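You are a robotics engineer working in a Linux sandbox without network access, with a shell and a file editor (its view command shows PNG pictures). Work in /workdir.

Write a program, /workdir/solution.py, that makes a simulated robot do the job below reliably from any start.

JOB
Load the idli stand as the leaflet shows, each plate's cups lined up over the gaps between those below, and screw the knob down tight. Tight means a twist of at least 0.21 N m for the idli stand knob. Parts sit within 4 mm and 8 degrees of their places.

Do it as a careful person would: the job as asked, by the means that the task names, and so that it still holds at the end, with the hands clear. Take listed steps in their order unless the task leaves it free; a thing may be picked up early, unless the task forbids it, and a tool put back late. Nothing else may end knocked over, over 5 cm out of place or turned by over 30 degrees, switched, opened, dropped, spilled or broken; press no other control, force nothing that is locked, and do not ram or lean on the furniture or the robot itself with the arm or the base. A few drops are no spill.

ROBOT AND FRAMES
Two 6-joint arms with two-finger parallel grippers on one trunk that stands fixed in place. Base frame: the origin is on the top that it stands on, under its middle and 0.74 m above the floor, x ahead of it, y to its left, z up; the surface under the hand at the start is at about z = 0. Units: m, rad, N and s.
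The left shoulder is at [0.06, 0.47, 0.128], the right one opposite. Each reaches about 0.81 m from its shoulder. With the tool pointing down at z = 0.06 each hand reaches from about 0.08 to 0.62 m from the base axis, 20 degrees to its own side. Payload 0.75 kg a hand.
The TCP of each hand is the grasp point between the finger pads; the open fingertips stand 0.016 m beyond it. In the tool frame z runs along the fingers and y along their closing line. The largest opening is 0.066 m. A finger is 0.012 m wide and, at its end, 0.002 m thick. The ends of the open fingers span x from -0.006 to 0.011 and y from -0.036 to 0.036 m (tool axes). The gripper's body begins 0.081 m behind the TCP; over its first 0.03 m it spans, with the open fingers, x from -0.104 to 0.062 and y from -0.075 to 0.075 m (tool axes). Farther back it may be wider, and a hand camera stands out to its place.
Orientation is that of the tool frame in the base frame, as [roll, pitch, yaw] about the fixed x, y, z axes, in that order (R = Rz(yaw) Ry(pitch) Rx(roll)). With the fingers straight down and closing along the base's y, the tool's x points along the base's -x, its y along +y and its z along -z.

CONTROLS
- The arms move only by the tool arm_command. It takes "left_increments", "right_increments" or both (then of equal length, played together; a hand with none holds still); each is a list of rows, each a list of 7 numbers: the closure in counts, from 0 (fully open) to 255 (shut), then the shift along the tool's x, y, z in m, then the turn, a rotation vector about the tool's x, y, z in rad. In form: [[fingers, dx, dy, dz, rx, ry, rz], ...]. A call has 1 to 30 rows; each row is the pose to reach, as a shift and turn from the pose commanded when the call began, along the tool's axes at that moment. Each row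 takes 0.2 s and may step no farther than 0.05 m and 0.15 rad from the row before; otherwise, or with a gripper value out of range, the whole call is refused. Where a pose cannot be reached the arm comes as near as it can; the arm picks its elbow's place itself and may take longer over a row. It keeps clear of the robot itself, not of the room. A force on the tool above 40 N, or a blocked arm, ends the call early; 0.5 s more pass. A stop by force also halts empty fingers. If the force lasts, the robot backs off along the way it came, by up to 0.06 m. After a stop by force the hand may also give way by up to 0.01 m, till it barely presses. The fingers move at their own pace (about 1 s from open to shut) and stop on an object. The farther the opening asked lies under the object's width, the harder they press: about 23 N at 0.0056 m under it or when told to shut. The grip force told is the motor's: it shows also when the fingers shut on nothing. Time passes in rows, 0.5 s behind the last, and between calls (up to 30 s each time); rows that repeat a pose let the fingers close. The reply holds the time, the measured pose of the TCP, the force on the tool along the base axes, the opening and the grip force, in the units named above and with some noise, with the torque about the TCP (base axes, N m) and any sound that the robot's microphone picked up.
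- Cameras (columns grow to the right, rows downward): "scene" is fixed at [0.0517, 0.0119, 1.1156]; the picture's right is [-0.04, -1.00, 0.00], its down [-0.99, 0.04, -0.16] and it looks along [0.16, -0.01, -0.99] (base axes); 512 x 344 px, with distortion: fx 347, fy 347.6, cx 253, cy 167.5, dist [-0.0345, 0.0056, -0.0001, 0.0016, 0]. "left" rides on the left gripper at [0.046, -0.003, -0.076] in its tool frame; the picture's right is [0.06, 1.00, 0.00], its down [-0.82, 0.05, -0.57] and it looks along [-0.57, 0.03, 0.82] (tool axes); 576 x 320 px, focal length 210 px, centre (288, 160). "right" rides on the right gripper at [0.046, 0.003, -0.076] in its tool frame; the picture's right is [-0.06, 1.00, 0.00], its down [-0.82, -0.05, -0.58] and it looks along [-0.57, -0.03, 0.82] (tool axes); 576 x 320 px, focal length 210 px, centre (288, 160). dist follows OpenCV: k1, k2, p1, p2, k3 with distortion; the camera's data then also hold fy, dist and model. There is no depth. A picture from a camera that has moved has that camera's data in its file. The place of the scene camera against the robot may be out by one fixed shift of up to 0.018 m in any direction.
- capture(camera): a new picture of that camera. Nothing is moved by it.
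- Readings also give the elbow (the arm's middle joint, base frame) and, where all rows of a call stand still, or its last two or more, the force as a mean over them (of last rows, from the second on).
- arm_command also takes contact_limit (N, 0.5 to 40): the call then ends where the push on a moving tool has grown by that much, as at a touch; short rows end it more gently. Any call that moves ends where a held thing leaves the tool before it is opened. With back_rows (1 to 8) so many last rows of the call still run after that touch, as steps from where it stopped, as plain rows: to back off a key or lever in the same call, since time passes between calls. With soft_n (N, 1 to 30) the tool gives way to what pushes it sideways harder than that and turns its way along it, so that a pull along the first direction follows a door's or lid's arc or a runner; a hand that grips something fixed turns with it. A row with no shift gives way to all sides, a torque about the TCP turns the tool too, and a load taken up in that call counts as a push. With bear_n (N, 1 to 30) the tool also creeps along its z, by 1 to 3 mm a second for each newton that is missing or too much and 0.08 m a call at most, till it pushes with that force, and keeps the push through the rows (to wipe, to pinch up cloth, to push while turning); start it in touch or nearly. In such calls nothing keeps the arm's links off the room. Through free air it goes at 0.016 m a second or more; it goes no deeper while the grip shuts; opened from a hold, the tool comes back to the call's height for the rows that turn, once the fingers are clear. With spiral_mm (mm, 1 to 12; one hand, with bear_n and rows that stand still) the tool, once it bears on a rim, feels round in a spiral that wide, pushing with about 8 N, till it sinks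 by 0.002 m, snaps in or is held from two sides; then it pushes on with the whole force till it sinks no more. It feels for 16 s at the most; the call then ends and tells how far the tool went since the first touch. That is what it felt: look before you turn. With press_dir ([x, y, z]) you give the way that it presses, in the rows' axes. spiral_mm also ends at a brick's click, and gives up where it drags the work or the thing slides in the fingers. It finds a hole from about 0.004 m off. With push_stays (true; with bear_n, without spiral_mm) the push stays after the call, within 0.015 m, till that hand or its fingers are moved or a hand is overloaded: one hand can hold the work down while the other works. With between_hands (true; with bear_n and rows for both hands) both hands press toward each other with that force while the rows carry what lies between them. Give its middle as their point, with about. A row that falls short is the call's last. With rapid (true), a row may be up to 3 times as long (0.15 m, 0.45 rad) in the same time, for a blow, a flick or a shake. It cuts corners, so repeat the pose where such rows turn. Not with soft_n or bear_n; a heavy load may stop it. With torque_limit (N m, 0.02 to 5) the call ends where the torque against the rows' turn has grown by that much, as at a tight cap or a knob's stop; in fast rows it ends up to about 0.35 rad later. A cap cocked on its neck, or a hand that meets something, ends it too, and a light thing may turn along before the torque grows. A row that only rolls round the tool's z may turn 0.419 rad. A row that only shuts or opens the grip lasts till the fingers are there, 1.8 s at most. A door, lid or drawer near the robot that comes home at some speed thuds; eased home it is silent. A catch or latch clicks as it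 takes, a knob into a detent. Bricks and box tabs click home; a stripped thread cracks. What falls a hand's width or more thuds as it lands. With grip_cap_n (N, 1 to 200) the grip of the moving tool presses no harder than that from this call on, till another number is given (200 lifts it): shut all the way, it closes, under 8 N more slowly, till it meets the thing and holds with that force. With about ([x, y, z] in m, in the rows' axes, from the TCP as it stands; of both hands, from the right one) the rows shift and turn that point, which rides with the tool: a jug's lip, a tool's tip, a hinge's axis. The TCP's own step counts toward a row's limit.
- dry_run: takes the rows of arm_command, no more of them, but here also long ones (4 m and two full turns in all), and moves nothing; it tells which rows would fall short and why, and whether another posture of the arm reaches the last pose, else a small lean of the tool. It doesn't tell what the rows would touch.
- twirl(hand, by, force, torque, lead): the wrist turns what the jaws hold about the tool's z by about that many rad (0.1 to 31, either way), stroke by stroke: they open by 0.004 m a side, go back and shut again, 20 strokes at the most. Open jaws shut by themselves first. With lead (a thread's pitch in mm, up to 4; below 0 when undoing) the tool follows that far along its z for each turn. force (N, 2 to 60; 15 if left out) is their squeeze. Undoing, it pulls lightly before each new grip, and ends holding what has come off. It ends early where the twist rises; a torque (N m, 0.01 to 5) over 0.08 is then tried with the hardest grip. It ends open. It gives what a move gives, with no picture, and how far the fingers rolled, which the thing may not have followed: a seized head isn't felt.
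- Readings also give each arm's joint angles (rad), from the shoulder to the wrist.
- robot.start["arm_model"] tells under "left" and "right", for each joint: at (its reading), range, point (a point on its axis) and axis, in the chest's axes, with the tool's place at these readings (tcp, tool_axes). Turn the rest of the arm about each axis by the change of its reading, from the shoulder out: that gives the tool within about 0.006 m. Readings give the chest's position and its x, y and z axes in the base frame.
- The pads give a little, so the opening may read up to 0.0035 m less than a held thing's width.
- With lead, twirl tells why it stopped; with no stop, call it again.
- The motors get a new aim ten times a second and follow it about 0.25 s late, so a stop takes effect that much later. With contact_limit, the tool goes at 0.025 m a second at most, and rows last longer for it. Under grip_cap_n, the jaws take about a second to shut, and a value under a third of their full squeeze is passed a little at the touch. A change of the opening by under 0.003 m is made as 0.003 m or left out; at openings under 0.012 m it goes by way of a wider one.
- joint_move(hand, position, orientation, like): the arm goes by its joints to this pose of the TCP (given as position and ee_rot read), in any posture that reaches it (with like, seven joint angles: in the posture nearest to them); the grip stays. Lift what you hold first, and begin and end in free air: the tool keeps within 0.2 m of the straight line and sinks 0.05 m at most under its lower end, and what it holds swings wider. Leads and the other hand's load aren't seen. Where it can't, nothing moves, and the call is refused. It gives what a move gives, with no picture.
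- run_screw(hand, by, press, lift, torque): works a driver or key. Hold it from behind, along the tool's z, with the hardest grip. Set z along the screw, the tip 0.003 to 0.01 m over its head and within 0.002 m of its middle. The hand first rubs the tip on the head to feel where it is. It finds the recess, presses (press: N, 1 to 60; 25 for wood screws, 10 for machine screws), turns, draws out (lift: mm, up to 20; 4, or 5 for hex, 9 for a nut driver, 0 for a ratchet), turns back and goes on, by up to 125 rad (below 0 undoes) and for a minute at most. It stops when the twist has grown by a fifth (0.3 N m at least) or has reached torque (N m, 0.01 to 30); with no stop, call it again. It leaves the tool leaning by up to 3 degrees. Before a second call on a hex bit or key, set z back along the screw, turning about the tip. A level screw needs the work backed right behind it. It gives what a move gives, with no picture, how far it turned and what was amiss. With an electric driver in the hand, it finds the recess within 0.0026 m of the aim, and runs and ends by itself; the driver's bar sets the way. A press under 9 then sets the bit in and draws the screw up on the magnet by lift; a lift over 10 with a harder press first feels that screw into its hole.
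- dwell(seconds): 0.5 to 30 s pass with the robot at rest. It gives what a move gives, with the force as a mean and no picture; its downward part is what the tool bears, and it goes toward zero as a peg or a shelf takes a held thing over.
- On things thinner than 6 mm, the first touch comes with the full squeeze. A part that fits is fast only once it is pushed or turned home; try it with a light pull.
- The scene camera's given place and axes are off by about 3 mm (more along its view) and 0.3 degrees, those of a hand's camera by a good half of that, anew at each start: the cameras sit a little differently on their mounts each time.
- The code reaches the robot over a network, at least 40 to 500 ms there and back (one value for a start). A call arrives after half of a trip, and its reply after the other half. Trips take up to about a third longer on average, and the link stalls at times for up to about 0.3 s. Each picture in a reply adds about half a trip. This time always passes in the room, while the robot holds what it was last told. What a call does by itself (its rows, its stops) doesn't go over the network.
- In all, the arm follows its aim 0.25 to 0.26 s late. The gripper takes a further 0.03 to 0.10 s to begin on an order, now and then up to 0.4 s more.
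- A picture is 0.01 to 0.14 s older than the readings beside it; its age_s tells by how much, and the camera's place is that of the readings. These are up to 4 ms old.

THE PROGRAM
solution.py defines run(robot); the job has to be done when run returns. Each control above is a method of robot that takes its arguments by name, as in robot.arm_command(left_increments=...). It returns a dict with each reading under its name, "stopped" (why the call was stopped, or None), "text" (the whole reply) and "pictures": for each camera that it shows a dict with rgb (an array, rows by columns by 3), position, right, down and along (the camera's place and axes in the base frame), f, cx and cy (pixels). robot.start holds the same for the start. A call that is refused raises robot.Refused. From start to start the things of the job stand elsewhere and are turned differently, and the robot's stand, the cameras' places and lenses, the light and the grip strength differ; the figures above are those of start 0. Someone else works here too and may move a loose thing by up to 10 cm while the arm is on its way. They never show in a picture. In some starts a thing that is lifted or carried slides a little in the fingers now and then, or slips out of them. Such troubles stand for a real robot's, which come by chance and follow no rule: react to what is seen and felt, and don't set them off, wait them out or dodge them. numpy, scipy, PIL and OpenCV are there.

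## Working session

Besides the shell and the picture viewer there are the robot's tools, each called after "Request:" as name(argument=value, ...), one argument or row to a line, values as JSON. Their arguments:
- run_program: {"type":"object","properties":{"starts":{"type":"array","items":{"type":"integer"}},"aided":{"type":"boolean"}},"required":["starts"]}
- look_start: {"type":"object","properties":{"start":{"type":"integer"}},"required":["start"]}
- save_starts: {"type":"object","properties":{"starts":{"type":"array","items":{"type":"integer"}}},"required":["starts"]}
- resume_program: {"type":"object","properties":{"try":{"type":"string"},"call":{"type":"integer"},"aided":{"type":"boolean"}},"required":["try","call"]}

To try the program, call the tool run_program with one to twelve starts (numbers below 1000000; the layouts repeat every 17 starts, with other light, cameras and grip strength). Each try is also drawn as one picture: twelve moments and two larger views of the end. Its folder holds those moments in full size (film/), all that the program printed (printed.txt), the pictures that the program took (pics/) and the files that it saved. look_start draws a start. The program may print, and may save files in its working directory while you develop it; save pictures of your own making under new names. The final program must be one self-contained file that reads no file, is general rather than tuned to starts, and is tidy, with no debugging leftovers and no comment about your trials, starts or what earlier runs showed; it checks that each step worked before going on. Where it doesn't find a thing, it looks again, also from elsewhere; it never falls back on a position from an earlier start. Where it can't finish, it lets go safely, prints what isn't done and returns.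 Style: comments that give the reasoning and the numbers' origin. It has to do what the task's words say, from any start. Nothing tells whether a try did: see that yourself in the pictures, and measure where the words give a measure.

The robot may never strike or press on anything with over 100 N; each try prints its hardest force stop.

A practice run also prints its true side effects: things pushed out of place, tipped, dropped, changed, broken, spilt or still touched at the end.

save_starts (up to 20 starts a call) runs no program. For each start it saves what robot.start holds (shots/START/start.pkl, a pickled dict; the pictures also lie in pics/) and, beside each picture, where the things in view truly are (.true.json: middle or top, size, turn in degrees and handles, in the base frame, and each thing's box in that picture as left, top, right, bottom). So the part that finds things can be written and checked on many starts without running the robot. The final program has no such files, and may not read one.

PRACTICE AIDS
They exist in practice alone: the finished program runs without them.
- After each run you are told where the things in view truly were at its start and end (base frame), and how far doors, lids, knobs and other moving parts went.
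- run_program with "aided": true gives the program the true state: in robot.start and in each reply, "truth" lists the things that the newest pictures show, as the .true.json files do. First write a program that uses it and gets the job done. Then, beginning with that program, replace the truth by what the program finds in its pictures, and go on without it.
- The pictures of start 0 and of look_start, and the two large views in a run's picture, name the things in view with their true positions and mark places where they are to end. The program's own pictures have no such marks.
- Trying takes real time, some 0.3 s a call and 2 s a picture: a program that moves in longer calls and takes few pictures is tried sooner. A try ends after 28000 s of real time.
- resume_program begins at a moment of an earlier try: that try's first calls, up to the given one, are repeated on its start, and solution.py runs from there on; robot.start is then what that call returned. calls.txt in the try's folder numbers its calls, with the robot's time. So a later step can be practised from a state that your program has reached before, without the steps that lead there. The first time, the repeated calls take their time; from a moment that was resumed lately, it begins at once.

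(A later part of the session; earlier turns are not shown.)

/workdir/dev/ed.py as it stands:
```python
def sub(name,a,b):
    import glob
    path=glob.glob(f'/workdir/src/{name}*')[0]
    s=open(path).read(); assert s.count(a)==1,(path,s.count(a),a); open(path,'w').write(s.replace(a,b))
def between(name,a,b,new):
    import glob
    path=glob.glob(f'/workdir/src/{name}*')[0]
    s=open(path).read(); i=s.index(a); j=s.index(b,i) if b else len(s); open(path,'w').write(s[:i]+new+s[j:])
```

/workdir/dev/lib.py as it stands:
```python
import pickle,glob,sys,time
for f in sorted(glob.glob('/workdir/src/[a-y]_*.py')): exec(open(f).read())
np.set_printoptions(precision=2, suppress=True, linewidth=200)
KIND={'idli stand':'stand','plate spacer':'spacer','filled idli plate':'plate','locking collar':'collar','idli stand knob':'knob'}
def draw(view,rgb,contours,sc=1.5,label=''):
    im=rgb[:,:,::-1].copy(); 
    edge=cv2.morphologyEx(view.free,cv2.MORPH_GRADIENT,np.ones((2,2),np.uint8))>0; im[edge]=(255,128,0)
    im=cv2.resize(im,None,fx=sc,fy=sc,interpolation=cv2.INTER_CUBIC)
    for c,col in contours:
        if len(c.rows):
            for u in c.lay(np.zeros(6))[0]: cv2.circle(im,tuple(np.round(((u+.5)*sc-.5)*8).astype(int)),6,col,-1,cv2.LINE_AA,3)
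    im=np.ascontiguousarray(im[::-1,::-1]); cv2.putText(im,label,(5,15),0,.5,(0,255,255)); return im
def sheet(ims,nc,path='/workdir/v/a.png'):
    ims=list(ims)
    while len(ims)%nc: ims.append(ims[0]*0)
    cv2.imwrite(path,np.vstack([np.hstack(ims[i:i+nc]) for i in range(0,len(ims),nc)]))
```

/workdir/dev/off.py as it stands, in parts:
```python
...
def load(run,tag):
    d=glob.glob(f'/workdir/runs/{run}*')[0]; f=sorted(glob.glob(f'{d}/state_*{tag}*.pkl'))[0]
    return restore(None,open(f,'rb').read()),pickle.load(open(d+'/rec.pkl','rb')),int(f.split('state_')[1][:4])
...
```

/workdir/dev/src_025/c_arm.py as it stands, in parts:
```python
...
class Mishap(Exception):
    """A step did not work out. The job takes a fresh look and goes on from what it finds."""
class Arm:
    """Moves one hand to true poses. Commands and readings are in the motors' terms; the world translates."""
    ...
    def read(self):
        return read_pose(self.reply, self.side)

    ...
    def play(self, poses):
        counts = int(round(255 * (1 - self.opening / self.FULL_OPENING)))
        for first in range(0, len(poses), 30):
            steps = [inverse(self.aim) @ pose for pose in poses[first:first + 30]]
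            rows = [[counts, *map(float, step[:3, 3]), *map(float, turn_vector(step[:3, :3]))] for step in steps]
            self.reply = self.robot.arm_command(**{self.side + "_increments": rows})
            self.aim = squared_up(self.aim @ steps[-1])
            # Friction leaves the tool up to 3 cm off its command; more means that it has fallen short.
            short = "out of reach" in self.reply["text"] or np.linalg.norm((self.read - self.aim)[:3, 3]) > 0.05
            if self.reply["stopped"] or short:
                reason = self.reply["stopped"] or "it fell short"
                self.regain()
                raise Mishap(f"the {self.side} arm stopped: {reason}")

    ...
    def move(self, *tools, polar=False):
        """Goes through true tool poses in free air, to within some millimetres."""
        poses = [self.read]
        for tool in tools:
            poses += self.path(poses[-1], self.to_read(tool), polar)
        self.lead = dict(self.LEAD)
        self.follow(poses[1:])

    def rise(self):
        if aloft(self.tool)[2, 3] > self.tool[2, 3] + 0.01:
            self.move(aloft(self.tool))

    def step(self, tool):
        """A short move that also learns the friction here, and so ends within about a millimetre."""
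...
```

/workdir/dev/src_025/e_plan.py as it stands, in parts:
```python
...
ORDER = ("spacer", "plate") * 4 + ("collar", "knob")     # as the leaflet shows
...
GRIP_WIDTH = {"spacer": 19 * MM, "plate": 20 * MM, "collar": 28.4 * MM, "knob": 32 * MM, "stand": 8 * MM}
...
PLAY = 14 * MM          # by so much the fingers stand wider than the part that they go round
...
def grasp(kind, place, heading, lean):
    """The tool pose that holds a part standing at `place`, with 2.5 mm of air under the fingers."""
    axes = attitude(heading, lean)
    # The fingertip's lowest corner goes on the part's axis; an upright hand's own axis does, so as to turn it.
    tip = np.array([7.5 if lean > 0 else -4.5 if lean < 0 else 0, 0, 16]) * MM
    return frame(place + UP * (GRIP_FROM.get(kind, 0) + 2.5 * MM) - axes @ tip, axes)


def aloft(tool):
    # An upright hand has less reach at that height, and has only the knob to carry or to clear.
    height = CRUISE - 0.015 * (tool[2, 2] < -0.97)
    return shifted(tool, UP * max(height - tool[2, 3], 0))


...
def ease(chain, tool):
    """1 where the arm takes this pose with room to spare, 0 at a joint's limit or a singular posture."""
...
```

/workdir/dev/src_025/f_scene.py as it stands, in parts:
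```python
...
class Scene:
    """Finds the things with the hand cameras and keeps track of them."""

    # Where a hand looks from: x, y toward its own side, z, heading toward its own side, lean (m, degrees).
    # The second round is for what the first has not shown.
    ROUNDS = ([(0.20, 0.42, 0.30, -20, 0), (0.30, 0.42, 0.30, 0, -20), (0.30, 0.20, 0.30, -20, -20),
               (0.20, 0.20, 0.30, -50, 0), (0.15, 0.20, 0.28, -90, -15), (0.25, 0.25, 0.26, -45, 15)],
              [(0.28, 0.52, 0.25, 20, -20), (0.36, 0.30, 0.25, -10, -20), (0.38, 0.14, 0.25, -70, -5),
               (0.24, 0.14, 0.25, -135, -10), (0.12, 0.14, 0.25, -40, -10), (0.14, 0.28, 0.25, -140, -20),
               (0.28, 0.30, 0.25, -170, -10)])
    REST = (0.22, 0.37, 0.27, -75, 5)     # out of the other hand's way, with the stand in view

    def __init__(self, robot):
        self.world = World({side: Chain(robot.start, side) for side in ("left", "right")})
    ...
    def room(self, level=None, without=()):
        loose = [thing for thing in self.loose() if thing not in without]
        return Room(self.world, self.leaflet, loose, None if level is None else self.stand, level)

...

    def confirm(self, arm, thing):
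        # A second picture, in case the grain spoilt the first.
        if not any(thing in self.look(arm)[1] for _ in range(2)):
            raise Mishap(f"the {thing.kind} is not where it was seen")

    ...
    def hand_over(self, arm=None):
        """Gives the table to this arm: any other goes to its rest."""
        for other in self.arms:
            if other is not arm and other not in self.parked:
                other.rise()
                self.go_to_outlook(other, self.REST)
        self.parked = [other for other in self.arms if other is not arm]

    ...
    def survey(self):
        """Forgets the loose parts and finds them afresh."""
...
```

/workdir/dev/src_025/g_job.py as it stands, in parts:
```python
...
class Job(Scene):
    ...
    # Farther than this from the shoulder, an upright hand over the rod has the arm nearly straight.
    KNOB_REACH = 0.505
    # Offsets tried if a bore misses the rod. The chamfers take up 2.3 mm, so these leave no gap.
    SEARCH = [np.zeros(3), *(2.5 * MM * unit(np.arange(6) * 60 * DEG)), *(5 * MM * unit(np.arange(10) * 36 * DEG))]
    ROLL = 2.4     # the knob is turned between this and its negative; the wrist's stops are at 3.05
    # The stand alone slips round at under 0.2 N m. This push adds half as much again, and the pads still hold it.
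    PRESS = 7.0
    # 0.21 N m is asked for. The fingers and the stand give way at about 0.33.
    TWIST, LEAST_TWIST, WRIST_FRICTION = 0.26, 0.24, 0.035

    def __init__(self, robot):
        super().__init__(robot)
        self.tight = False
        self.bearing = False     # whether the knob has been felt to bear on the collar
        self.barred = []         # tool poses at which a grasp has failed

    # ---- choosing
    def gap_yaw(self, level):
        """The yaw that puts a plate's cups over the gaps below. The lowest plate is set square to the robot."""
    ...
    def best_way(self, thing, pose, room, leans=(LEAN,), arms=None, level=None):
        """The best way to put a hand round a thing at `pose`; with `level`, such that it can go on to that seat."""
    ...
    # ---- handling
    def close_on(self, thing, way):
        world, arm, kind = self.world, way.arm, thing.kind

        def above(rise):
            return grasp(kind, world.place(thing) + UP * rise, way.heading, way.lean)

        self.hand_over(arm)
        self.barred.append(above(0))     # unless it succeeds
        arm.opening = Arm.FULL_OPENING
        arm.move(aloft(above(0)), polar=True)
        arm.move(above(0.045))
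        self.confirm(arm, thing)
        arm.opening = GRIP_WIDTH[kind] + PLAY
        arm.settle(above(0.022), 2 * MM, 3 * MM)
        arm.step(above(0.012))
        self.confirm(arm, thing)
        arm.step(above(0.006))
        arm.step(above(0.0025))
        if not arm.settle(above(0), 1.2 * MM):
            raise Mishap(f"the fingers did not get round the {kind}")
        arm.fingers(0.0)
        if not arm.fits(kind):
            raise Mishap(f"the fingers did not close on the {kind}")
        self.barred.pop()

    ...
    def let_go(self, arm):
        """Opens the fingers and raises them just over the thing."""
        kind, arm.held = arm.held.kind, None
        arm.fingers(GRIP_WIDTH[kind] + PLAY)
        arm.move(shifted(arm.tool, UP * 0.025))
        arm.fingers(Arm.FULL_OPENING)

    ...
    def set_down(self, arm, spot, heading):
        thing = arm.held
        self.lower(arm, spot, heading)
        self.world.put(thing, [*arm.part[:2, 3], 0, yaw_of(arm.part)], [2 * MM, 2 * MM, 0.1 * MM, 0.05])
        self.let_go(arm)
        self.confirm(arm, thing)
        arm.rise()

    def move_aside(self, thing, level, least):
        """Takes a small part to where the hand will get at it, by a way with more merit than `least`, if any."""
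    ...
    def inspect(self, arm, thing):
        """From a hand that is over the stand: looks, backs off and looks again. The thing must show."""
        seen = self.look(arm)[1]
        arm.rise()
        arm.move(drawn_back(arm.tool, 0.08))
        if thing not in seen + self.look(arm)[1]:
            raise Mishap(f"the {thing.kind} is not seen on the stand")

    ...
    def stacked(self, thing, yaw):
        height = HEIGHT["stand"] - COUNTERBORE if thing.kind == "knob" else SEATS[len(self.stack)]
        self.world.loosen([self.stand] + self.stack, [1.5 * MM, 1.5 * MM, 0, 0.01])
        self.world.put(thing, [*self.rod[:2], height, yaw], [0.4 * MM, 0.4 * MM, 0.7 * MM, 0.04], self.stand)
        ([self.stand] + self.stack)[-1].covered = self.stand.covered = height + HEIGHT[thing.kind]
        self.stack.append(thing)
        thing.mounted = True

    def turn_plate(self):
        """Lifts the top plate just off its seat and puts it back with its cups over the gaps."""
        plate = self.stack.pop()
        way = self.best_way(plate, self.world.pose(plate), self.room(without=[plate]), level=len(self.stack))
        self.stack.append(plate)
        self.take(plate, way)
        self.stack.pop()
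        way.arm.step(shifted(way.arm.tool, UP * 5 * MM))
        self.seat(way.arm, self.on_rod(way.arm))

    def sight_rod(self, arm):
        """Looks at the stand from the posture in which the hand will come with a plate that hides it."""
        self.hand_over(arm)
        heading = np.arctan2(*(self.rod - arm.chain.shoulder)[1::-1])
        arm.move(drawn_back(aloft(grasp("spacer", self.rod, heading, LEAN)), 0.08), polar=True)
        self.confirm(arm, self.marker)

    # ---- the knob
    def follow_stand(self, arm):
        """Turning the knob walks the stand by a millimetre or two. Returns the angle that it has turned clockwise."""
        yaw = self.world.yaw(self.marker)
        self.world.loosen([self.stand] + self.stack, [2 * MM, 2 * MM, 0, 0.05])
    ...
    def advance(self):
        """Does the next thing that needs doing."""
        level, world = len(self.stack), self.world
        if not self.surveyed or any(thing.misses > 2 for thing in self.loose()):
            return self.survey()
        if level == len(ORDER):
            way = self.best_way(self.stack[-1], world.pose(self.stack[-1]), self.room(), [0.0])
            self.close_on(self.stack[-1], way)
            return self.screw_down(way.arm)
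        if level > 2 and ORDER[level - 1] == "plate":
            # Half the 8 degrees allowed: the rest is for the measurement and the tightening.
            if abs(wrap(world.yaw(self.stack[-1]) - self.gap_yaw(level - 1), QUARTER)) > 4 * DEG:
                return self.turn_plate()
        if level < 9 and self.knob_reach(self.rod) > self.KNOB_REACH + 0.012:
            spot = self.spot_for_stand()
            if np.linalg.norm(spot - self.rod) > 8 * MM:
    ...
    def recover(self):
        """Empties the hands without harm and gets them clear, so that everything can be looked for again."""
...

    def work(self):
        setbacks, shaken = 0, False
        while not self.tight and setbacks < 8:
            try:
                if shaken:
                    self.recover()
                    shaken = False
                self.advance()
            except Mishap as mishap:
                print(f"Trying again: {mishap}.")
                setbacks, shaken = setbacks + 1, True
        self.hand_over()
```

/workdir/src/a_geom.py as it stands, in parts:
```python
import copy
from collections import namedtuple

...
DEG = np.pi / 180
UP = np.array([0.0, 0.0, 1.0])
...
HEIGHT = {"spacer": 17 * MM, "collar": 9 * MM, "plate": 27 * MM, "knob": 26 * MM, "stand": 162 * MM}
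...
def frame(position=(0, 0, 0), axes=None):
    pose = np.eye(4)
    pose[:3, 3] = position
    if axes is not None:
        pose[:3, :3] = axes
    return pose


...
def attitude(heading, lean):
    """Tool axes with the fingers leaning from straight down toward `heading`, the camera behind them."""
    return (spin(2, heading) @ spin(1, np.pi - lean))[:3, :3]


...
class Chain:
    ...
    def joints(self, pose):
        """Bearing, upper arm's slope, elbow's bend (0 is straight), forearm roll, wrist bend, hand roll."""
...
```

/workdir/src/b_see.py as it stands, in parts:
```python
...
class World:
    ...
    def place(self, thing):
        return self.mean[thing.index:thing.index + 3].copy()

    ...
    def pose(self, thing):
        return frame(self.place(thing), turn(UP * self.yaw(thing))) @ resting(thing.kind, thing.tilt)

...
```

```bash
cd /workdir && cat dev/wrap.py dev/build.sh dev/x3.py dev/off.py dev/t16.py dev/sum.sh dev/ed.py dev/drops.py
```

```text
# ======================================================================== development wrapper
import pickle, time, traceback, os
np.set_printoptions(precision=2, suppress=True, linewidth=220)
KIND={'idli stand':'stand','plate spacer':'spacer','filled idli plate':'plate','locking collar':'collar','idli stand knob':'knob'}
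LOG=open('trace.txt','w'); REC=[]; ST={'n':0,'pic':0,'t':0,'truth':[],'mis':[]}
def L(*a): print(f"[{ST['n']} {ST['t']:.0f}]",*a,file=LOG,flush=True)
class Proxy:
    def __init__(s,r): s.r=r; s.start=r.start; s.Refused=r.Refused; REC.append(('start',{},r.start))
    def __getattr__(s,name):
        def call(**kw):
            ST['n']+=1
            try: out=getattr(s.r,name)(**kw)
            except s.r.Refused as e:
                L('REFUSED',name,e); REC.append((name,kw,str(e))); raise
            ST['t']=out.get('time',ST['t'])
            if out.get('truth'): ST['truth']=out['truth']
            o=dict(out)
            if o.get('pictures'): o['pictures']={c:{**p,'rgb':cv2.imencode('.png',p['rgb'])[1]} for c,p in o['pictures'].items()}
            REC.append((name,kw,o))
            extra=[l for l in out.get('text','').split('\n') if not l.startswith(('left','right','chest','time','stops so far'))]
            if name!='capture' and any(extra): L('TEXT',name,extra)
            return out
        return call
def hook(cls,name,after=None,before=None):
    f=getattr(cls,name)
    def g(*a,**k):
        if before: before(*a,**k)
        r=f(*a,**k)
        if after: after(r,*a,**k)
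        return r
    setattr(cls,name,g)
def F(arm): return np.array(arm.reply[arm.side+'_contact_force'])
def TR(kind,near=None):
    T=[t for t in ST['truth'] if KIND.get(t['name'])==kind]
    if not T: return ''
    t=min(T,key=lambda t:np.linalg.norm(np.array(t['centre'])-near)) if near is not None else T[0]
    return f"<{kind} {t['centre'][:2]} z{t['foot_top_z'][0]} y{t['yaw']} t{t['tilt']}>"
def HT(arm): return TR(arm.held.kind,arm.part[:3,3]+UP*HEIGHT[arm.held.kind]/2) if arm.held else ''
def _step(r,arm,tool): t=arm.tool; L('  step',arm.side[0],'z %.1f'%(tool[2,3]*1e3),'miss',(t-tool)[:3,3]*1e3,turn_vector(t[:3,:3]@tool[:3,:3].T)/DEG,'F',F(arm),'w %.1f'%(arm.width*1e3),HT(arm))
hook(Arm,'step',_step)
hook(Arm,'move',lambda r,arm,*t,**k: L(' move',arm.side[0],t[-1][:3,3]*1e3,'miss',(arm.tool-t[-1])[:3,3]*1e3,'q',arm.chain.joints(arm.read),HT(arm)))
hook(Arm,'fingers',lambda r,arm,o: L(' fingers',arm.side[0],'%.3f'%o,'w %.1f'%(arm.width*1e3),'f',arm.reply[arm.side+'_finger_force']))
def _roll(ok,arm,angle,*a,**k):
    r=arm.reply; s=arm.side; rod=ST['job'].rod
    T=sorted([t for t in ST['truth'] if np.hypot(t['centre'][0]-rod[0],t['centre'][1]-rod[1])<.03 and t['name']!='plate spacer'],key=lambda t:t['foot_top_z'][0])
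    L(' roll %.2f'%angle,ok,(arm.tool[:3,3]*1e3).round(1),F(arm),'T',r[s+'_ft_torque'][2],'w',r[s+'_width'],'q5',r[s+'_joint angles'][-1],'aim %.3f'%arm.chain.joints(arm.aim)[5],' | '.join(f"{KIND[t['name']][:2]} {t['centre'][:2] if t['name']=='idli stand' else t['foot_top_z'][0]} y{t['yaw']:.0f}"+(f" t{t['tilt']}" if t['tilt'] else '') for t in T))
hook(Arm,'roll',_roll)
def overlay(view,rgb,cs,label,sc=1.5):
    im=cv2.resize(rgb[:,:,::-1],None,fx=sc,fy=sc,interpolation=cv2.INTER_CUBIC)
    for c,col in cs:
        if len(c.rows):
            for u in c.lay(np.zeros(6))[0]: cv2.circle(im,tuple(int(x) for x in np.round(((u+.5)*sc-.5)*8)),5,col,-1,cv2.LINE_AA,3)
    im=np.ascontiguousarray(im[::-1,::-1]); cv2.putText(im,label,(5,18),0,.6,(0,255,255),2); return im
_vi=View.__init__
def _view(s,picture,*a,**k): _vi(s,picture,*a,**k); s.rgb=picture['rgb']; s.n=ST['n']; ST['view']=s
View.__init__=_view
os.makedirs('ov',exist_ok=True)
_obs=World.observe
def obs(W,view,things):
    job=ST['job']; t0=W.true(view.side,view.read,view.load)[0]; P0=[W.place(t) for t in things]
    seen,miss=_obs(W,view,things)
    if not hasattr(view,'ov'):
        t1=W.true(view.side,view.read,view.load)[0]; cam=W.camera(view)
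        def nm(t):
            c=Contour(view,t,inverse(cam)@W.pose(t))
            if len(c.rows): align([c],np.eye(6)*1e-12)
            d=np.linalg.norm(W.place(t)-P0[things.index(t)])*1e3
            return t.kind[:2]+'*'*t.mounted+'%.0f'%(c.support*100)+('(%.1f)'%d if d>0.7 else '')
        L(' look' if W is job.world else ' watch',view.side[0],'dtool',(t1-t0)[:3,3]*1e3,'seen',' '.join(map(nm,seen)),'missed',' '.join(map(nm,miss)))
        view.ov=[(Contour(view,t,inverse(cam)@W.pose(t)),(0,255,0) if t in seen else (0,0,255)) for t in seen+miss]
        cv2.imwrite(f'ov/{view.n:04d}.jpg',overlay(view,view.rgb,view.ov,f'{view.n} {view.side} L{len(job.stack)}'))
    return seen,miss
World.observe=obs
_cg=Job.check_grip
def cg(job,arm,*a,**k):
    g0=arm.grip; n0=ST['n']
    try: return _cg(job,arm,*a,**k)
    finally:
        if arm.held and ST['n']>n0:
            view=ST['view']; c=Contour(view,arm.held,arm.grip); d=inverse(g0)@arm.grip
            align([c],np.eye(6)*1e-12); inh=inverse(arm.tool)@arm.camera@arm.grip
            L(' grip',arm.held.kind,'d',d[:3,3]*1e3,turn_vector(d[:3,:3])/DEG,'support %.2f n %d'%(c.support,len(c.rows)),'in tool',inh[:3,3]*1e3,'axis',inh[:3,2],'w %.1f'%(arm.width*1e3),'tilt %.1f'%(np.arccos(min(arm.part[2,2],1))/DEG),HT(arm))
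            cv2.imwrite(f'ov/{view.n:04d}.jpg',overlay(view,view.rgb,getattr(view,'ov',[])+[(c,(255,0,255))],f'{view.n} {arm.side} L{len(job.stack)} grip'))
Job.check_grip=cg
def state(job):
    W=job.world
    L('STATE',' | '.join(f"{t.kind}{'*'*(t in job.stack)} {(W.place(t)*1e3).round(1)} {W.yaw(t)/DEG%90:.1f}" for t in W.things))
    if ST['truth']: L('TRUTH',' | '.join(f"{KIND[t['name']]} {t['centre'][:2]} {t['foot_top_z'][0]} y{t['yaw']%90} t{t['tilt']}" for t in ST['truth'] if t['name'] in KIND))
def save(job,tag):
    rs=[a.robot for a in job.arms]
    for a in job.arms: a.robot=None; a.reply={k:v for k,v in a.reply.items() if k!='pictures'}
    pickle.dump(({k:v for k,v in job.__dict__.items() if k not in('world','arms','parked','stand','stack')},
        {k:v for k,v in job.world.__dict__.items() if k not in('chains','things')},{s:c.__dict__ for s,c in job.world.chains.items()},[t.__dict__ for t in job.world.things],
        [{**{k:v for k,v in a.__dict__.items() if k not in('world','chain','held')},'held':job.world.things.index(a.held) if a.held else None} for a in job.arms],
        [job.arms.index(a) for a in job.parked],job.world.things.index(job.stand) if job.stand else None,[job.world.things.index(t) for t in job.stack]),open(f'state_{ST["n"]:04d}_{tag}.pkl','wb'))
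    for a,r in zip(job.arms,rs): a.robot=r
def restore(robot,blob):
    J,Wd,C,T,A,P,S,K=pickle.loads(blob)
    def mk(cls,d): o=cls.__new__(cls); o.__dict__.update(d); return o
    W=mk(World,Wd); W.chains={s:mk(Chain,d) for s,d in C.items()}; W.things=[mk(Thing,{**Thing(d['kind'],0).__dict__,**d}) for d in T]
    job=mk(Job,J); job.world=W; job.arms=[mk(Arm,{**d,'robot':robot,'world':W,'chain':W.chains[d['side']],'held':None if d['held'] is None else W.things[d['held']]}) for d in A]
    job.parked=[job.arms[k] for k in P]; job.stand=None if S is None else W.things[S]; job.stack=[W.things[k] for k in K]; ST['job']=job
    return job
hook(Scene,'__init__',None,lambda job,r: ST.update(job=job))
for n in ('survey','seat','shift_stand','set_down'): hook(Job,n,lambda r,job,*a,**k: state(job),lambda job,*a,n=n,**k: L(n.upper(),len(job.stack),*([a[0]*1e3] if n=='shift_stand' else [a[1]*1e3] if n=='set_down' else [])))
hook(Job,'thread',None,lambda job,*a: L('THREAD',len(job.stack)))
hook(Job,'screw_down',lambda r,job,*a,**k: state(job),lambda job,*a: (L('SCREW'),save(job,'screw')))
hook(Job,'advance',None,lambda job,*a: save(job,'advance') if len(job.stack) in(9,) or not job.surveyed and job.stand else None)
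hook(Job,'close_on',None,lambda job,thing,way,*a,**k: L('TAKE',len(job.stack),way.arm.side,thing.kind,job.world.place(thing)*1e3,'heading %.0f lean %.0f merit %.2f'%(wrap(way.heading)/DEG,way.lean/DEG,way.merit)))
hook(Job,'stroke',lambda r,job,arm,*a: L('STROKE twist %.3f knob'%r,job.world.place(job.stack[-1])*1e3,'yaw %.1f'%(job.world.yaw(job.marker)/DEG)))
hook(Job,'recover',None,lambda job: (L('RECOVER'),state(job),save(job,'recover')))
hook(Mishap,'__init__',lambda r,s,*a: (L('MISHAP',*a),ST['mis'].append(f"{ST['n']}:{a[0][:60]}")))
_run=globals().get('run') or (lambda robot: Job(robot).work())
def run(robot):
    t0=time.time()
    try: _run(Proxy(robot))
    except SystemExit: pass
    except Exception: L(traceback.format_exc()); print(traceback.format_exc()[-300:])
    L('END real %.0f cpu %.0f'%(time.time()-t0,time.process_time())); pickle.dump(REC,open('rec.pkl','wb'))
    print('calls',ST['n'],'t',ST['t'],'level',len(ST['job'].stack),'tight',ST['job'].tight)
#!/bin/bash
# build.sh [extra files...]: dev build; build.sh final: clean build
cd /workdir
if [ "$1" = final ]; then cat src/[0a-y]_*.py > solution.py; else cat src/[0a-y]_*.py "$@" dev/wrap.py > solution.py; fi
python -m py_compile solution.py && wc -l solution.py

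def run(robot):
    job=Job(robot); job.survey(); W=job.world; rng=np.random.default_rng(int(abs(job.rod[0])*1e5))
    for thing in [t for t in job.loose() if t.kind!='plate']:
        try:
            room=job.room(0,[thing]); way=job.best_way(thing,W.pose(thing),room,[LEAN*(thing.kind!='knob')])
            if way.merit<.2: continue
            arm=way.arm; p0=W.place(thing); job.take(thing,way); arm.step(shifted(arm.tool,UP*.012)); arm.move(shifted(arm.tool,UP*.02))
            # open during the rise
            poses=arm.path(arm.aim,arm.to_read(aloft(arm.tool))); k=next(i for i,p in enumerate(poses) if p[2,3]>rng.uniform(.07,.11))
            rows=[[255 if i<k else 90,*map(float,s[:3,3]),*map(float,turn_vector(s[:3,:3]))] for i,p in enumerate(poses) for s in [inverse(arm.aim)@p]]
            arm.reply=robot.arm_command(**{arm.side+'_increments':rows}); arm.held=None; arm.opening=.066; arm.regain(); arm.fingers(.066); arm.rise(); robot.dwell(seconds=3); robot.capture(camera='scene')
            W.things.remove(thing)
            L('DROP',thing.kind,p0,' | '.join(f"{t['centre']} y{t['yaw']} t{t['tilt']}" for t in ST['truth'] if KIND.get(t['name'])==thing.kind))
        except Mishap: job.recover()
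    save(job,'dropped')
    for outlooks in job.ROUNDS:
        for arm in job.arms:
            job.hand_over(arm)
            for o in outlooks: job.go_to_outlook(arm,o); job.look(arm)
    job.hand_over(); save(job,'end')
import pickle,glob,sys
exec(''.join(open(f).read() for f in sorted(glob.glob('/workdir/src/[a-g]_*.py'))))
_w=open('/workdir/dev/wrap.py').read(); exec(_w[_w.index('def restore'):_w.index("hook(Scene,'__init__'")]); ST={}
KIND={'idli stand':'stand','plate spacer':'spacer','filled idli plate':'plate','locking collar':'collar','idli stand knob':'knob'}
np.set_printoptions(precision=3,suppress=True,linewidth=200)
def load(run,tag):
    d=glob.glob(f'/workdir/runs/{run}*')[0]; f=sorted(glob.glob(f'{d}/state_*{tag}*.pkl'))[0]
    return restore(None,open(f,'rb').read()),pickle.load(open(d+'/rec.pkl','rb')),int(f.split('state_')[1][:4])
def views(job,R,lo,hi=10**6):
    out=[]
    for n,(name,kw,o) in enumerate(R):
        if name=='capture' and lo<=n<=hi and kw['camera']!='scene':
            s=kw['camera']; p=dict(o['pictures'][s]); p['rgb']=cv2.imdecode(p['rgb'],1)
            w=next(x[2][s+'_width'] for x in R[n::-1] if isinstance(x[2],dict) and s+'_width' in x[2])
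            v=View(p,s,job.world.chains[s],w,0.0); v.rgb=p['rgb']; v.n=n; out.append(v)
    return out
def truth(R):
    T={}
    return [o['truth'] for _,_,o in R if isinstance(o,dict) and o.get('truth')][-1]
def sheet(ims,nc,name='a'):
    ims=list(ims)
    while len(ims)%nc: ims.append(ims[0]*0)
    cv2.imwrite(f'/workdir/v/{name}.png',np.vstack([np.hstack(ims[i:i+nc]) for i in range(0,len(ims),nc)]))
exec(open('/workdir/dev/off.py').read())
import time
ims=[]
for run in sorted(glob.glob('runs/025*')):
    job,R,n0=load(run[5:],'dropped'); V=views(job,R,n0)[:int(sys.argv[1])]; W=job.world
    lk={k:likeness(W,V,k,0.0)[0] for k in('spacer','knob')}
    for t in truth(R):
        k=KIND.get(t['name'])
        if k in TILTS:
            p=np.array(t['centre'])*[1,1,0]; near=Chart.within(p,.012); t0=time.time()
            s=np.where(near,lk[k],-1); q=Chart.place(s.argmax())
            out=[posture(W,V,k,q,[x]) for x in (0,*TILTS[k])]
            b=max(out,key=lambda o:o[0])
            print(run[-2:],k,'t%d y%d'%(t['tilt'],t['yaw']),'like %.2f'%s.max(),'|',' '.join('%d:%.2f'%(o[1]/DEG,o[0]) for o in out),'| yaw %d'%(b[2]/DEG),((b[3]-p)*1e3).round(0)[:2],'%.1fs'%(time.time()-t0),'' if abs(b[1]/DEG-t['tilt'])<5 else 'WRONG')
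            if t['tilt']>3:
                th=Thing(k,None); th.tilt=b[1]; pose=frame(b[3],turn(UP*b[2]))@resting(k,b[1]); c=[]
                for v in V:
                    pc=carry(inverse(W.camera(v)),np.array([t['centre']]))
                    if v.sees(pc)[0]: c.append((np.linalg.norm(pc),v,v.project(pc)[0]))
                row=[]
                for d,v,u in sorted(c,key=lambda c:c[0])[:6]:
                    im=cv2.getRectSubPix(v.rgb,(41,41),tuple(map(float,u)))[:,:,::-1]
                    im=cv2.resize((255*(im/255.)**.6).astype(np.uint8),None,fx=3,fy=3,interpolation=cv2.INTER_CUBIC)
                    C=Contour(v,th,inverse(W.camera(v))@pose)
                    if len(C.rows):
                        for x in C.lay(np.zeros(6))[0]: cv2.circle(im,tuple(int(round(a)) for a in (x-u+20.5)*3-.5),1,(0,255,0),-1)
                    row.append(im)
                ims+=row+[np.zeros((123,123,3),np.uint8)]*(6-len(row))
sheet(ims,12)
#!/bin/bash
# summary of runs with this prefix
for d in /workdir/runs/$1*; do echo "== $(basename $d)"; grep -h "MISHAP\|SHIFT_STAND\|SET_DOWN\|SURVEY\|REFUSED\|Error\|END\|TEXT" $d/trace.txt | cut -c1-${2:-150}; grep -h STROKE $d/trace.txt | awk '{printf "%s ", $5} END{print $0}'; done
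def sub(name,a,b):
    import glob
    path=glob.glob(f'/workdir/src/{name}*')[0]
    s=open(path).read(); assert s.count(a)==1,(path,s.count(a),a); open(path,'w').write(s.replace(a,b))
def between(name,a,b,new):
    import glob
    path=glob.glob(f'/workdir/src/{name}*')[0]
    s=open(path).read(); i=s.index(a); j=s.index(b,i) if b else len(s); open(path,'w').write(s[:i]+new+s[j:])
import pickle,glob,sys,numpy as np
for d in sorted(glob.glob(f'runs/{sys.argv[1]}*')):
    R=pickle.load(open(d+'/rec.pkl','rb')); T=[o['truth'] for _,_,o in R if isinstance(o,dict) and o.get('truth')][-1]
    print(d[5:],' | '.join(f"{t['name'].split()[-1]} {t['centre']} y{t['yaw']} t{t['tilt']}" for t in T if t['tilt']>3 and 'leaflet' not in t['name']))
```

```bash
cd /workdir && sed -n 50,75p src/b_see.py; cat dev/plan.py; cat > /tmp/o.py <<'E'
exec(open('/workdir/dev/off.py').read())
job,R,n0=load('025_start20','dropped')
ch=job.world.chains['left']
def show(o):
    x,y,z,h,l=o; T=frame([x,y,z],attitude(h*DEG,l*DEG)); cam=T@ch.mount
    look=cam[:3,3]-cam[:3,2]*cam[2,3]/cam[2,2]
    print(o,ch.joints(T).round(2),'ease %.2f'%ease(ch,T),'cam',cam[:3,3].round(2),'looks at',look[:2].round(2))
for r in Scene.ROUNDS:
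    for o in r: show(o)
    print()
show(Scene.REST)
for o in [(0.30,0.42,0.28,0,-14),(0.32,0.42,0.28,0,-15),(0.30,0.20,0.28,-20,-14),(0.30,0.20,0.27,-20,-15),(0.28,0.52,0.25,20,-15),(0.36,0.30,0.25,-10,-15)]: show(o)
E
python /tmp/o.py
```

```text
def outline(thing, eye, focal):
    """Points on the edges that a part shows to an eye: rows of place, direction, outward direction, polarity.

    Polarity 1 means brighter inside, -1 darker inside, 0 either way.
    """
    kind, covered, mounted, rows = thing.kind, thing.covered, thing.mounted, []

    def circle(radius, z, polarity, half=0, at=(0, 0, 0)):
        to_eye = eye - at - UP * z
        count = int(np.clip(2 * np.pi * radius * focal / np.linalg.norm(to_eye) / 3.5, 10, 56))
        out = unit(np.arctan2(to_eye[1], to_eye[0]) + (np.arange(count) + 0.5) * 2 * np.pi / count)
        out = out[half * (out @ to_eye - radius) >= 0]      # half: 1 the near side, -1 the far side
        rows.append(np.column_stack([out * radius + at + UP * z, np.cross(UP, out), out, np.full(len(out), polarity)]))

    def flanks(radius, low, high, polarity):
        away = np.hypot(eye[0], eye[1])
        if away < 2 * radius or high <= low:
            return
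        count = int(np.clip((high - low) * away * focal / np.sum((eye - UP * high) ** 2) / 3.5, 2, 24))
        for sign in (-1, 1):
            out = unit(np.arctan2(eye[1], eye[0]) + sign * np.arccos(radius / away))
            rows.append(np.array([[*(out * radius + UP * z), *UP, *out, polarity]
                                  for z in np.linspace(low, high, count)]))

    def bore(top):
        circle(BORE + CHAMFER, top, -1, 1)
exec(open('dev/lib.py').read())
import json
class R:
    class Refused(Exception): pass
    def joint_move(s,**k): raise s.Refused
for s in map(int,sys.argv[1:]) if len(sys.argv)>1 else range(17):
    r=R(); r.start=pickle.load(open(f'shots/{s}/start.pkl','rb')); J=Job(r); W=J.world
    T={}
    for f in glob.glob(f'shots/{s}/pics/*.true.json'):
        d=json.load(open(f)); d=d['things'] if isinstance(d,dict) else d
        for t in d: T[(t['name'],tuple(t['centre']))]=t
    for t in T.values():
        if t['name'] in KIND:
            th=W.add(KIND[t['name']],[*t['centre'][:2],0,t['yaw']*DEG],[0]*4)
            if th.kind=='stand': J.stand=th
        elif 'leaflet' in t['name']:
            c=t['centre']; J.leaflet=np.maximum(c[0]-t['size'][1]/2-Chart.X,abs(Chart.Y-c[1])-0.21).astype(np.float32)
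    if len(W.all('spacer'))<4: W.add('spacer',[0.2,0.0,0,0],[0]*4) if 0 else W.add('spacer',[0.12,0.2,0,0],[0]*4)
    J.surveyed=True; out=[]; t0=time.time()
    def take(thing,way): way.arm.held=thing; out.append(f"{thing.kind[:2]}:{way.arm.side[0]}{way.merit:.2f}"+(f"/L{way.lean/DEG:.0f}" if abs(way.lean-LEAN)>.01 else ''))
    def shift(spot):
        way=J.best_way(J.stand,frame(J.rod),J.room())
        out.append(f"SHIFT {J.knob_reach(J.rod):.3f}->{J.knob_reach(spot):.3f} by {np.linalg.norm(spot-J.rod)*1e3:.0f} m{way.merit:.2f}"); J.stand_moved(spot-J.rod)
    def set_down(arm,spot,h): out[-1]+=f"=>{np.linalg.norm(spot-W.place(arm.held))*1e3:.0f}mm"; W.put(arm.held,[*spot,0],[0]*4); arm.held=None
    def seat(arm,at): J.stacked(arm.held,J.gap_yaw(len(J.stack)) if arm.held.kind=='plate' else 0); arm.held=None
    def screw(arm): J.tight=True
    J.take,J.shift_stand,J.set_down,J.seat,J.screw_down=take,shift,set_down,seat,screw
    J.lift=J.thread=J.sight_rod=lambda *a:None
    try:
        for k in range(25):
            if not J.tight: J.advance()
    except Mishap as e: out.append('MISHAP '+str(e))
    print(s,' '.join(out),'%.0fs'%(time.time()-t0),flush=True)
(0.2, 0.42, 0.3, -20, 0) [-0.34 -0.46  1.7  -0.    1.9   0.01] ease -0.98 cam [0.15 0.43 0.38] looks at [0.41 0.36]
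(0.3, 0.42, 0.3, 0, -20) [-0.16  0.06  1.33 -0.06  2.1  -0.18] ease 0.02 cam [0.28 0.42 0.39] looks at [0.39 0.43]
(0.3, 0.2, 0.3, -20, -20) [-0.77  0.46  0.83 -0.17  2.17 -0.49] ease -0.48 cam [0.28 0.2  0.39] looks at [0.38 0.18]
(0.2, 0.2, 0.3, -50, 0) [-1.09  0.04  1.31  0.    1.79 -0.22] ease 1.00 cam [0.17 0.23 0.38] looks at [0.35 0.04]
(0.15, 0.2, 0.28, -90, -15) [-1.3   0.12  1.31  0.08  1.96  0.29] ease 0.93 cam [0.15 0.23 0.37] looks at [0.16 0.09]
(0.25, 0.25, 0.26, -45, 15) [-0.87 -0.2   1.68  0.02  1.39 -0.09] ease 1.00 cam [0.2  0.29 0.32] looks at [0.48 0.03]

(0.28, 0.52, 0.25, 20, -20) [ 0.25 -0.02  1.58 -0.04  1.93 -0.1 ] ease 1.00 cam [0.26 0.51 0.34] looks at [0.35 0.55]
(0.36, 0.3, 0.25, -10, -20) [-0.46  0.37  1.12 -0.11  1.99 -0.31] ease 0.76 cam [0.34 0.3  0.34] looks at [0.43 0.29]
(0.38, 0.14, 0.25, -70, -5) [-0.82  0.65  0.66  0.04  1.91  0.42] ease 0.76 cam [0.36 0.18 0.33] looks at [0.44 0.  ]
(0.24, 0.14, 0.25, -135, -10) [-1.16  0.29  1.19  0.16  1.72  1.22] ease 1.00 cam [0.26 0.17 0.33] looks at [0.16 0.05]
(0.12, 0.14, 0.25, -40, -10) [-1.33  0.21  1.3  -0.1   1.78 -0.65] ease 1.00 cam [0.09 0.16 0.33] looks at [0.22 0.07]
(0.14, 0.28, 0.25, -140, -20) [-1.45 -0.21  1.75  0.3   1.79  1.03] ease 0.73 cam [0.15 0.29 0.34] looks at [0.09 0.23]
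(0.28, 0.3, 0.25, -170, -10) [-0.76 -0.14  1.66  0.14  1.52  2.21] ease 1.00 cam [0.31 0.31 0.33] looks at [0.16 0.27]

(0.22, 0.37, 0.27, -75, 5) [-0.49 -0.4   1.77 -0.06  1.71  0.81] ease -0.32 cam [0.2  0.42 0.34] looks at [0.29 0.15]
(0.3, 0.42, 0.28, 0, -14) [-0.17 -0.02  1.45 -0.04  1.94 -0.18] ease 1.00 cam [0.27 0.42 0.36] looks at [0.41 0.43]
(0.32, 0.42, 0.28, 0, -15) [-0.16  0.06  1.38 -0.04  1.96 -0.17] ease 0.93 cam [0.29 0.42 0.37] looks at [0.43 0.43]
(0.3, 0.2, 0.28, -20, -14) [-0.79  0.37  1.   -0.11  1.99 -0.47] ease 0.71 cam [0.27 0.21 0.36] looks at [0.41 0.17]
(0.3, 0.2, 0.27, -20, -15) [-0.78  0.37  1.03 -0.12  1.97 -0.47] ease 0.84 cam [0.27 0.2  0.36] looks at [0.4  0.17]
(0.28, 0.52, 0.25, 20, -15) [ 0.25 -0.08  1.61 -0.03  1.86 -0.11] ease 1.00 cam [0.26 0.51 0.34] looks at [0.37 0.56]
(0.36, 0.3, 0.25, -10, -15) [-0.47  0.31  1.18 -0.08  1.9  -0.31] ease 1.00 cam [0.33 0.3  0.34] looks at [0.46 0.29]
```

```bash
cd /workdir && cat > /tmp/o2.py <<'E'
import pickle,glob
for d in sorted(glob.glob('/workdir/runs/02[2-5]*')):
    try: R=pickle.load(open(d+'/rec.pkl','rb'))
    except Exception as e: print(d,e); continue
    hits=[(n,o) for n,(name,kw,o) in enumerate(R) if isinstance(o,dict) and name=='arm_command' and 'out of reach' in o.get('text','')]
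    print(d[-14:],len(hits),[ (n,[l for l in o['text'].split('\n') if 'out of reach' in l][0][:170], o['left_position'],o['right_position']) for n,o in hits[:2]])
E
python /tmp/o2.py
```

```text
uns/022_start1 1 [(741, 'right hand out of reach, approached as far as the arm can: row 15 (row 15: joint 5 at its end (1 is at the shoulder); short by 0.004 m and 0.0 rad)', [0.2208, 0.3732, 0.2693], [0.2974, -0.2078, 0.3021])]
uns/022_start2 0 []
uns/022_start7 0 []
uns/022_start9 0 []
ns/023_start10 0 []
ns/023_start11 7 [(562, "right hand out of reach, approached as far as the arm can: row 1 (row 1: the arm would meet the robot's body; short by 0.011 m and 0.017 rad)", [0.2127, 0.3745, 0.2743], [0.101, -0.3237, 0.0657]), (604, 'right hand out of reach, approached as far as the arm can: row 1 (row 1: joint 5 at its end (1 is at the shoulder); short by 0.011 m and 0.0 rad)', [0.2151, 0.3743, 0.273], [0.303, -0.4221, 0.3385])]
ns/023_start13 0 []
ns/023_start14 0 []
ns/023_start15 0 []
ns/023_start17 0 []
ns/023_start18 0 []
ns/023_start19 0 []
uns/023_start3 0 []
uns/023_start4 0 []
uns/023_start6 0 []
uns/023_start8 0 []
uns/024_start0 0 []
ns/025_start20 0 []
ns/025_start21 1 [(171, 'right hand out of reach, approached as far as the arm can: row 15 (row 15: joint 5 at its end (1 is at the shoulder); short by 0.004 m and 0.0 rad)', [0.2098, 0.3736, 0.2715], [0.2978, -0.2107, 0.298])]
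ns/025_start22 0 []
ns/025_start23 0 []
ns/025_start24 0 []
ns/025_start25 0 []
ns/025_start26 0 []
ns/025_start27 0 []
```

```bash
cd /workdir && grep -h MISHAP runs/02[1-5]*/trace.txt | sed 's/^\[[0-9 ]*\] //' | sort | uniq -c | sort -rn; cat > /tmp/e1.py <<'E'
exec(open('/workdir/dev/ed.py').read())
sub('f_','''[(0.20, 0.42, 0.30, -20, 0), (0.30, 0.42, 0.30, 0, -20), (0.30, 0.20, 0.30, -20, -20),''','''[(0.20, 0.42, 0.30, -20, 0), (0.31, 0.42, 0.28, 0, -15), (0.30, 0.20, 0.28, -20, -14),''')
sub('c_','''            self.reply = self.robot.arm_command(**{self.side + "_increments": rows})
''','''            try:
                self.reply = self.robot.arm_command(**{self.side + "_increments": rows})
            except self.robot.Refused as refusal:
                raise Mishap(f"the {self.side} arm refused a move: {refusal}") from refusal
''')
between('g_','    def close_on(self','        arm.opening = GRIP_WIDTH[kind] + PLAY','''    def hover(self, thing, way):
        """Brings the open hand 45 mm over the pose in which it would hold the thing."""
        tool = grasp(thing.kind, self.world.place(thing) + UP * 0.045, way.heading, way.lean)
        self.hand_over(way.arm)
        way.arm.opening = Arm.FULL_OPENING
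        way.arm.move(aloft(tool), polar=True)
        way.arm.move(tool)

    def close_on(self, thing, way):
        world, arm, kind = self.world, way.arm, thing.kind

        def above(rise):
            return grasp(kind, world.place(thing) + UP * rise, way.heading, way.lean)

        self.barred.append(above(0))     # unless it succeeds
        self.hover(thing, way)
        self.confirm(arm, thing)
''')
sub('g_','''        self.let_go(arm)
        self.inspect(arm, thing)

    def stacked''','''        self.let_go(arm)
        self.inspect(arm, thing)
        self.checked = len(self.stack)

    def stacked''')
between('g_','        ([self.stand] + self.stack)[-1].covered','    def turn_plate','''        self.stack.append(thing)
        thing.mounted = True
        self.cover()

    def cover(self):
        """Notes how far up the top part hides the things below it."""
        *below, top = [self.stand] + self.stack
        top.covered = 0.0
        for thing in below:
            thing.covered = self.world.place(top)[2] + HEIGHT[top.kind]

    def check_top(self):
        """After a mishap at the rod: looks whether the last part is on it. If not, it has to be found again."""
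        thing = self.stack[-1]
        way = self.best_way(thing, self.world.pose(thing), self.room())
        self.hover(thing, way)
        if not self.shows(way.arm, thing):
            self.stack.pop()
            self.cover()
            self.surveyed = False
        self.checked = len(self.stack)
        way.arm.rise()

''')
sub('f_','''    def confirm(self, arm, thing):
        # A second picture, in case the grain spoilt the first.
        if not any(thing in self.look(arm)[1] for _ in range(2)):
''','''    def shows(self, arm, thing):
        # A second picture, in case the grain spoilt the first.
        return any(thing in self.look(arm)[1] for _ in range(2))

    def confirm(self, arm, thing):
        if not self.shows(arm, thing):
''')
sub('g_','''        self.tight = False
''','''        self.checked = 0         # so many parts have been seen on their seats
        self.tight = False
''')
sub('g_','''            return self.survey()
''','''            return self.survey()
        if self.checked < level:
            return self.check_top()
''')
between('g_','    def work(self):',None,'''    def work(self):
        """Goes on step by step. After a mishap it clears the hands and looks for everything again."""
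        steps, shaken = Counter(), False
        while not self.tight and steps[len(self.stack)] < self.PATIENCE:
            steps[len(self.stack)] += 1
            try:
                if shaken:
                    self.recover()
                    shaken = False
                self.advance()
            except Mishap as mishap:
                print(f"Trying again: {mishap}.")
                shaken = True

    def withdraw(self):
        """Leaves the hands empty and clear of the things."""
        for _ in range(3):
            try:
                self.recover()
                return self.hand_over()
            except Mishap as mishap:
                print(f"While withdrawing: {mishap}.")
        print("Not done: the hands could not be brought to rest.")

    def report(self):
        if self.tight:
            print("The stand is loaded and the knob is tight.")
        else:
            missing = "".join(f"{kind} {ORDER[:level + 1].count(kind)} is not on the stand; "
                              for level, kind in enumerate(ORDER) if level >= self.checked)
            print(f"Not done: {missing}the knob is not screwed tight.")


def run(robot):
    job = Job(robot)
    job.work()
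    job.withdraw()
    job.report()
''')
sub('g_','''    TWIST, LEAST_TWIST, WRIST_FRICTION = 0.26, 0.24, 0.035
''','''    TWIST, LEAST_TWIST, WRIST_FRICTION = 0.26, 0.24, 0.035
    PATIENCE = 20     # steps for one part, of which a mishap takes two
''')
sub('a_','from collections import namedtuple','from collections import Counter, namedtuple')
E
python /tmp/e1.py && dev/build.sh && time python dev/plan.py
```

```text
      7 MISHAP the plate is not where it was seen
      7 MISHAP no spacer was found
      4 MISHAP the right arm stopped: it fell short
      3 MISHAP the fingers did not get round the spacer
      2 MISHAP the spacer is not where it was seen
      2 MISHAP the collar did not reach its seat
      1 MISHAP the spacer did not reach its seat
      1 MISHAP the right arm stopped: stopped in row 7 (right hand): the held thing left the tool; the commanded pose is now the measured one
      1 MISHAP the right arm stopped: stopped in row 6 (right hand): the held thing left the tool; the commanded pose is now the measured one
      1 MISHAP the right arm stopped: stopped in row 1 (right hand): the held thing left the tool; the commanded pose is now the measured one
      1 MISHAP the plate did not go down the rod
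      1 MISHAP the left arm stopped: stopped in row 7 (left hand): the held thing left the tool; the commanded pose is now the measured one
      1 MISHAP the collar is not where it was seen
      1 MISHAP the collar did not go down the rod
1704 solution.pyTraceback (most recent call last):
  File "/workdir/dev/plan.py", line 31, in <module>
    if not J.tight: J.advance()
                    ~~~~~~~~~^^
  File "<string>", line 385, in advance
  File "<string>", line 298, in check_top
  File "<string>", line 101, in hover
  File "<string>", line 97, in hand_over
  File "<string>", line 90, in go_to_outlook
  File "<string>", line 166, in move
  File "<string>", line 158, in follow
  File "<string>", line 92, in play
AttributeError: 'R' object has no attribute 'arm_command'

real	0m1.187s
user	0m1.501s
sys	0m0.036s
```

```bash
cd /workdir && sed -i 's/else 0); arm.held=None$/else 0); arm.held=None; J.checked=len(J.stack)/' dev/plan.py && time python dev/plan.py
```

```text
0 co:l0.76=>230mm sp:l0.96 pl:r0.97 sp:l0.88 pl:l0.96 sp:r0.97 pl:r0.59 sp:l0.96 pl:l0.97 co:l0.97 kn:l0.83/L0 4s
1 SHIFT 0.521->0.505 by 24 m1.00 kn:r0.98=>78mm sp:l0.58 pl:r0.96 sp:l0.97 pl:l0.97 sp:r0.97 pl:r0.97 sp:l0.71 pl:l0.96 co:l0.97 kn:r0.57/L0 4s
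2 SHIFT 0.524->0.510 by 36 m1.00 co:l0.98/L-38=>96mm kn:l0.98=>152mm sp:r0.97 pl:l0.96 sp:r0.97 pl:r0.97 sp:r0.71 pl:l0.90 sp:r0.97 pl:r0.85 co:l0.97 kn:l0.64/L0 5s
3 sp:r0.92 pl:l0.97 sp:l0.52 pl:r0.96 sp:r0.96 pl:l0.96 sp:r0.96 pl:r0.76 co:r0.97 kn:r0.82/L0 3s
4 sp:l0.97 pl:l0.96 sp:l0.85 pl:r0.97 sp:r0.97 pl:l0.96 sp:l0.73 pl:r0.96 co:l0.97 kn:l0.69/L0 4s
5 kn:l0.53=>234mm sp:l0.60 pl:r0.97 sp:l0.65 pl:l0.97 sp:l0.98 pl:l0.76 sp:r0.96 pl:r0.82 co:l0.59 kn:l1.00/L0 6s
6 SHIFT 0.527->0.504 by 24 m1.00 kn:r0.82=>72mm sp:l0.97 pl:r0.97 sp:l0.99 pl:l0.97 sp:r0.61 pl:r0.87 sp:r0.96 pl:l0.96 co:r0.72 kn:r0.70/L0 4s
7 SHIFT 0.530->0.504 by 28 m1.00 co:r1.00=>307mm kn:l0.98=>70mm sp:r0.98 pl:r0.97 sp:r0.97 pl:l0.97 sp:r0.96 pl:r0.96 sp:r0.39 pl:l0.97 co:r0.97 kn:r0.68/L0 6s
8 kn:l0.98=>73mm sp:r0.95 pl:r0.96 sp:r0.97 pl:l0.98 sp:r0.97 pl:r0.91 sp:l0.93 pl:l0.73 co:r0.71 kn:r0.75/L0 4s
9 SHIFT 0.544->0.508 by 36 m1.00 sp:l0.75 pl:l0.96 sp:l0.67 pl:r0.97 sp:r0.97 pl:l0.73 sp:l0.97 pl:r0.96 co:l0.48 kn:l0.65/L0 5s
10 SHIFT 0.548->0.512 by 36 m1.00 kn:r0.99/L-38=>60mm sp:r0.98 pl:r0.97 sp:l0.99 pl:l0.97 sp:r0.97 pl:r0.96 sp:r0.97 pl:l0.96 co:l0.97 kn:r0.60/L0 4s
11 sp:r0.34/L-38=>63mm sp:l0.94 pl:r0.96 sp:l0.98 pl:l0.97 sp:r0.97 pl:r0.96 sp:r0.64 pl:l0.97 co:r0.98 kn:r0.96/L0 4s
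12 kn:l0.98=>47mm sp:r0.97 pl:r0.96 sp:l0.70 pl:l0.98 sp:l0.99 pl:r0.95 sp:r0.97 pl:l0.69 co:l0.97 kn:r0.65/L0 5s
13 SHIFT 0.524->0.504 by 20 m1.00 sp:r0.97 pl:r0.96 sp:l0.97 pl:l0.97 sp:l0.97 pl:r0.97 sp:l0.97 pl:l0.65 co:r0.81 kn:r0.70/L0 4s
14 sp:l0.97 pl:l0.96 sp:l0.97 pl:r0.97 sp:l0.99 pl:r0.73 sp:r0.97 pl:l0.95 co:l0.97 kn:l0.61/L0 4s
15 SHIFT 0.533->0.505 by 28 m1.00 kn:r0.96=>194mm sp:r0.96 pl:r0.96 sp:l0.97 pl:l0.97 sp:r0.97 pl:l0.96 sp:r0.96 pl:r0.64 co:l0.99 kn:r0.71/L0 7s
16 SHIFT 0.536->0.504 by 32 m1.00 kn:r0.98/L-38=>55mm sp:r0.98 pl:r0.97 sp:l0.97 pl:l0.97 sp:l0.97 pl:r0.59 sp:l0.97 pl:l0.74 co:r0.66 kn:r0.72/L0 4s
real	1m15.622s
user	1m34.448s
sys	0m0.080s
```

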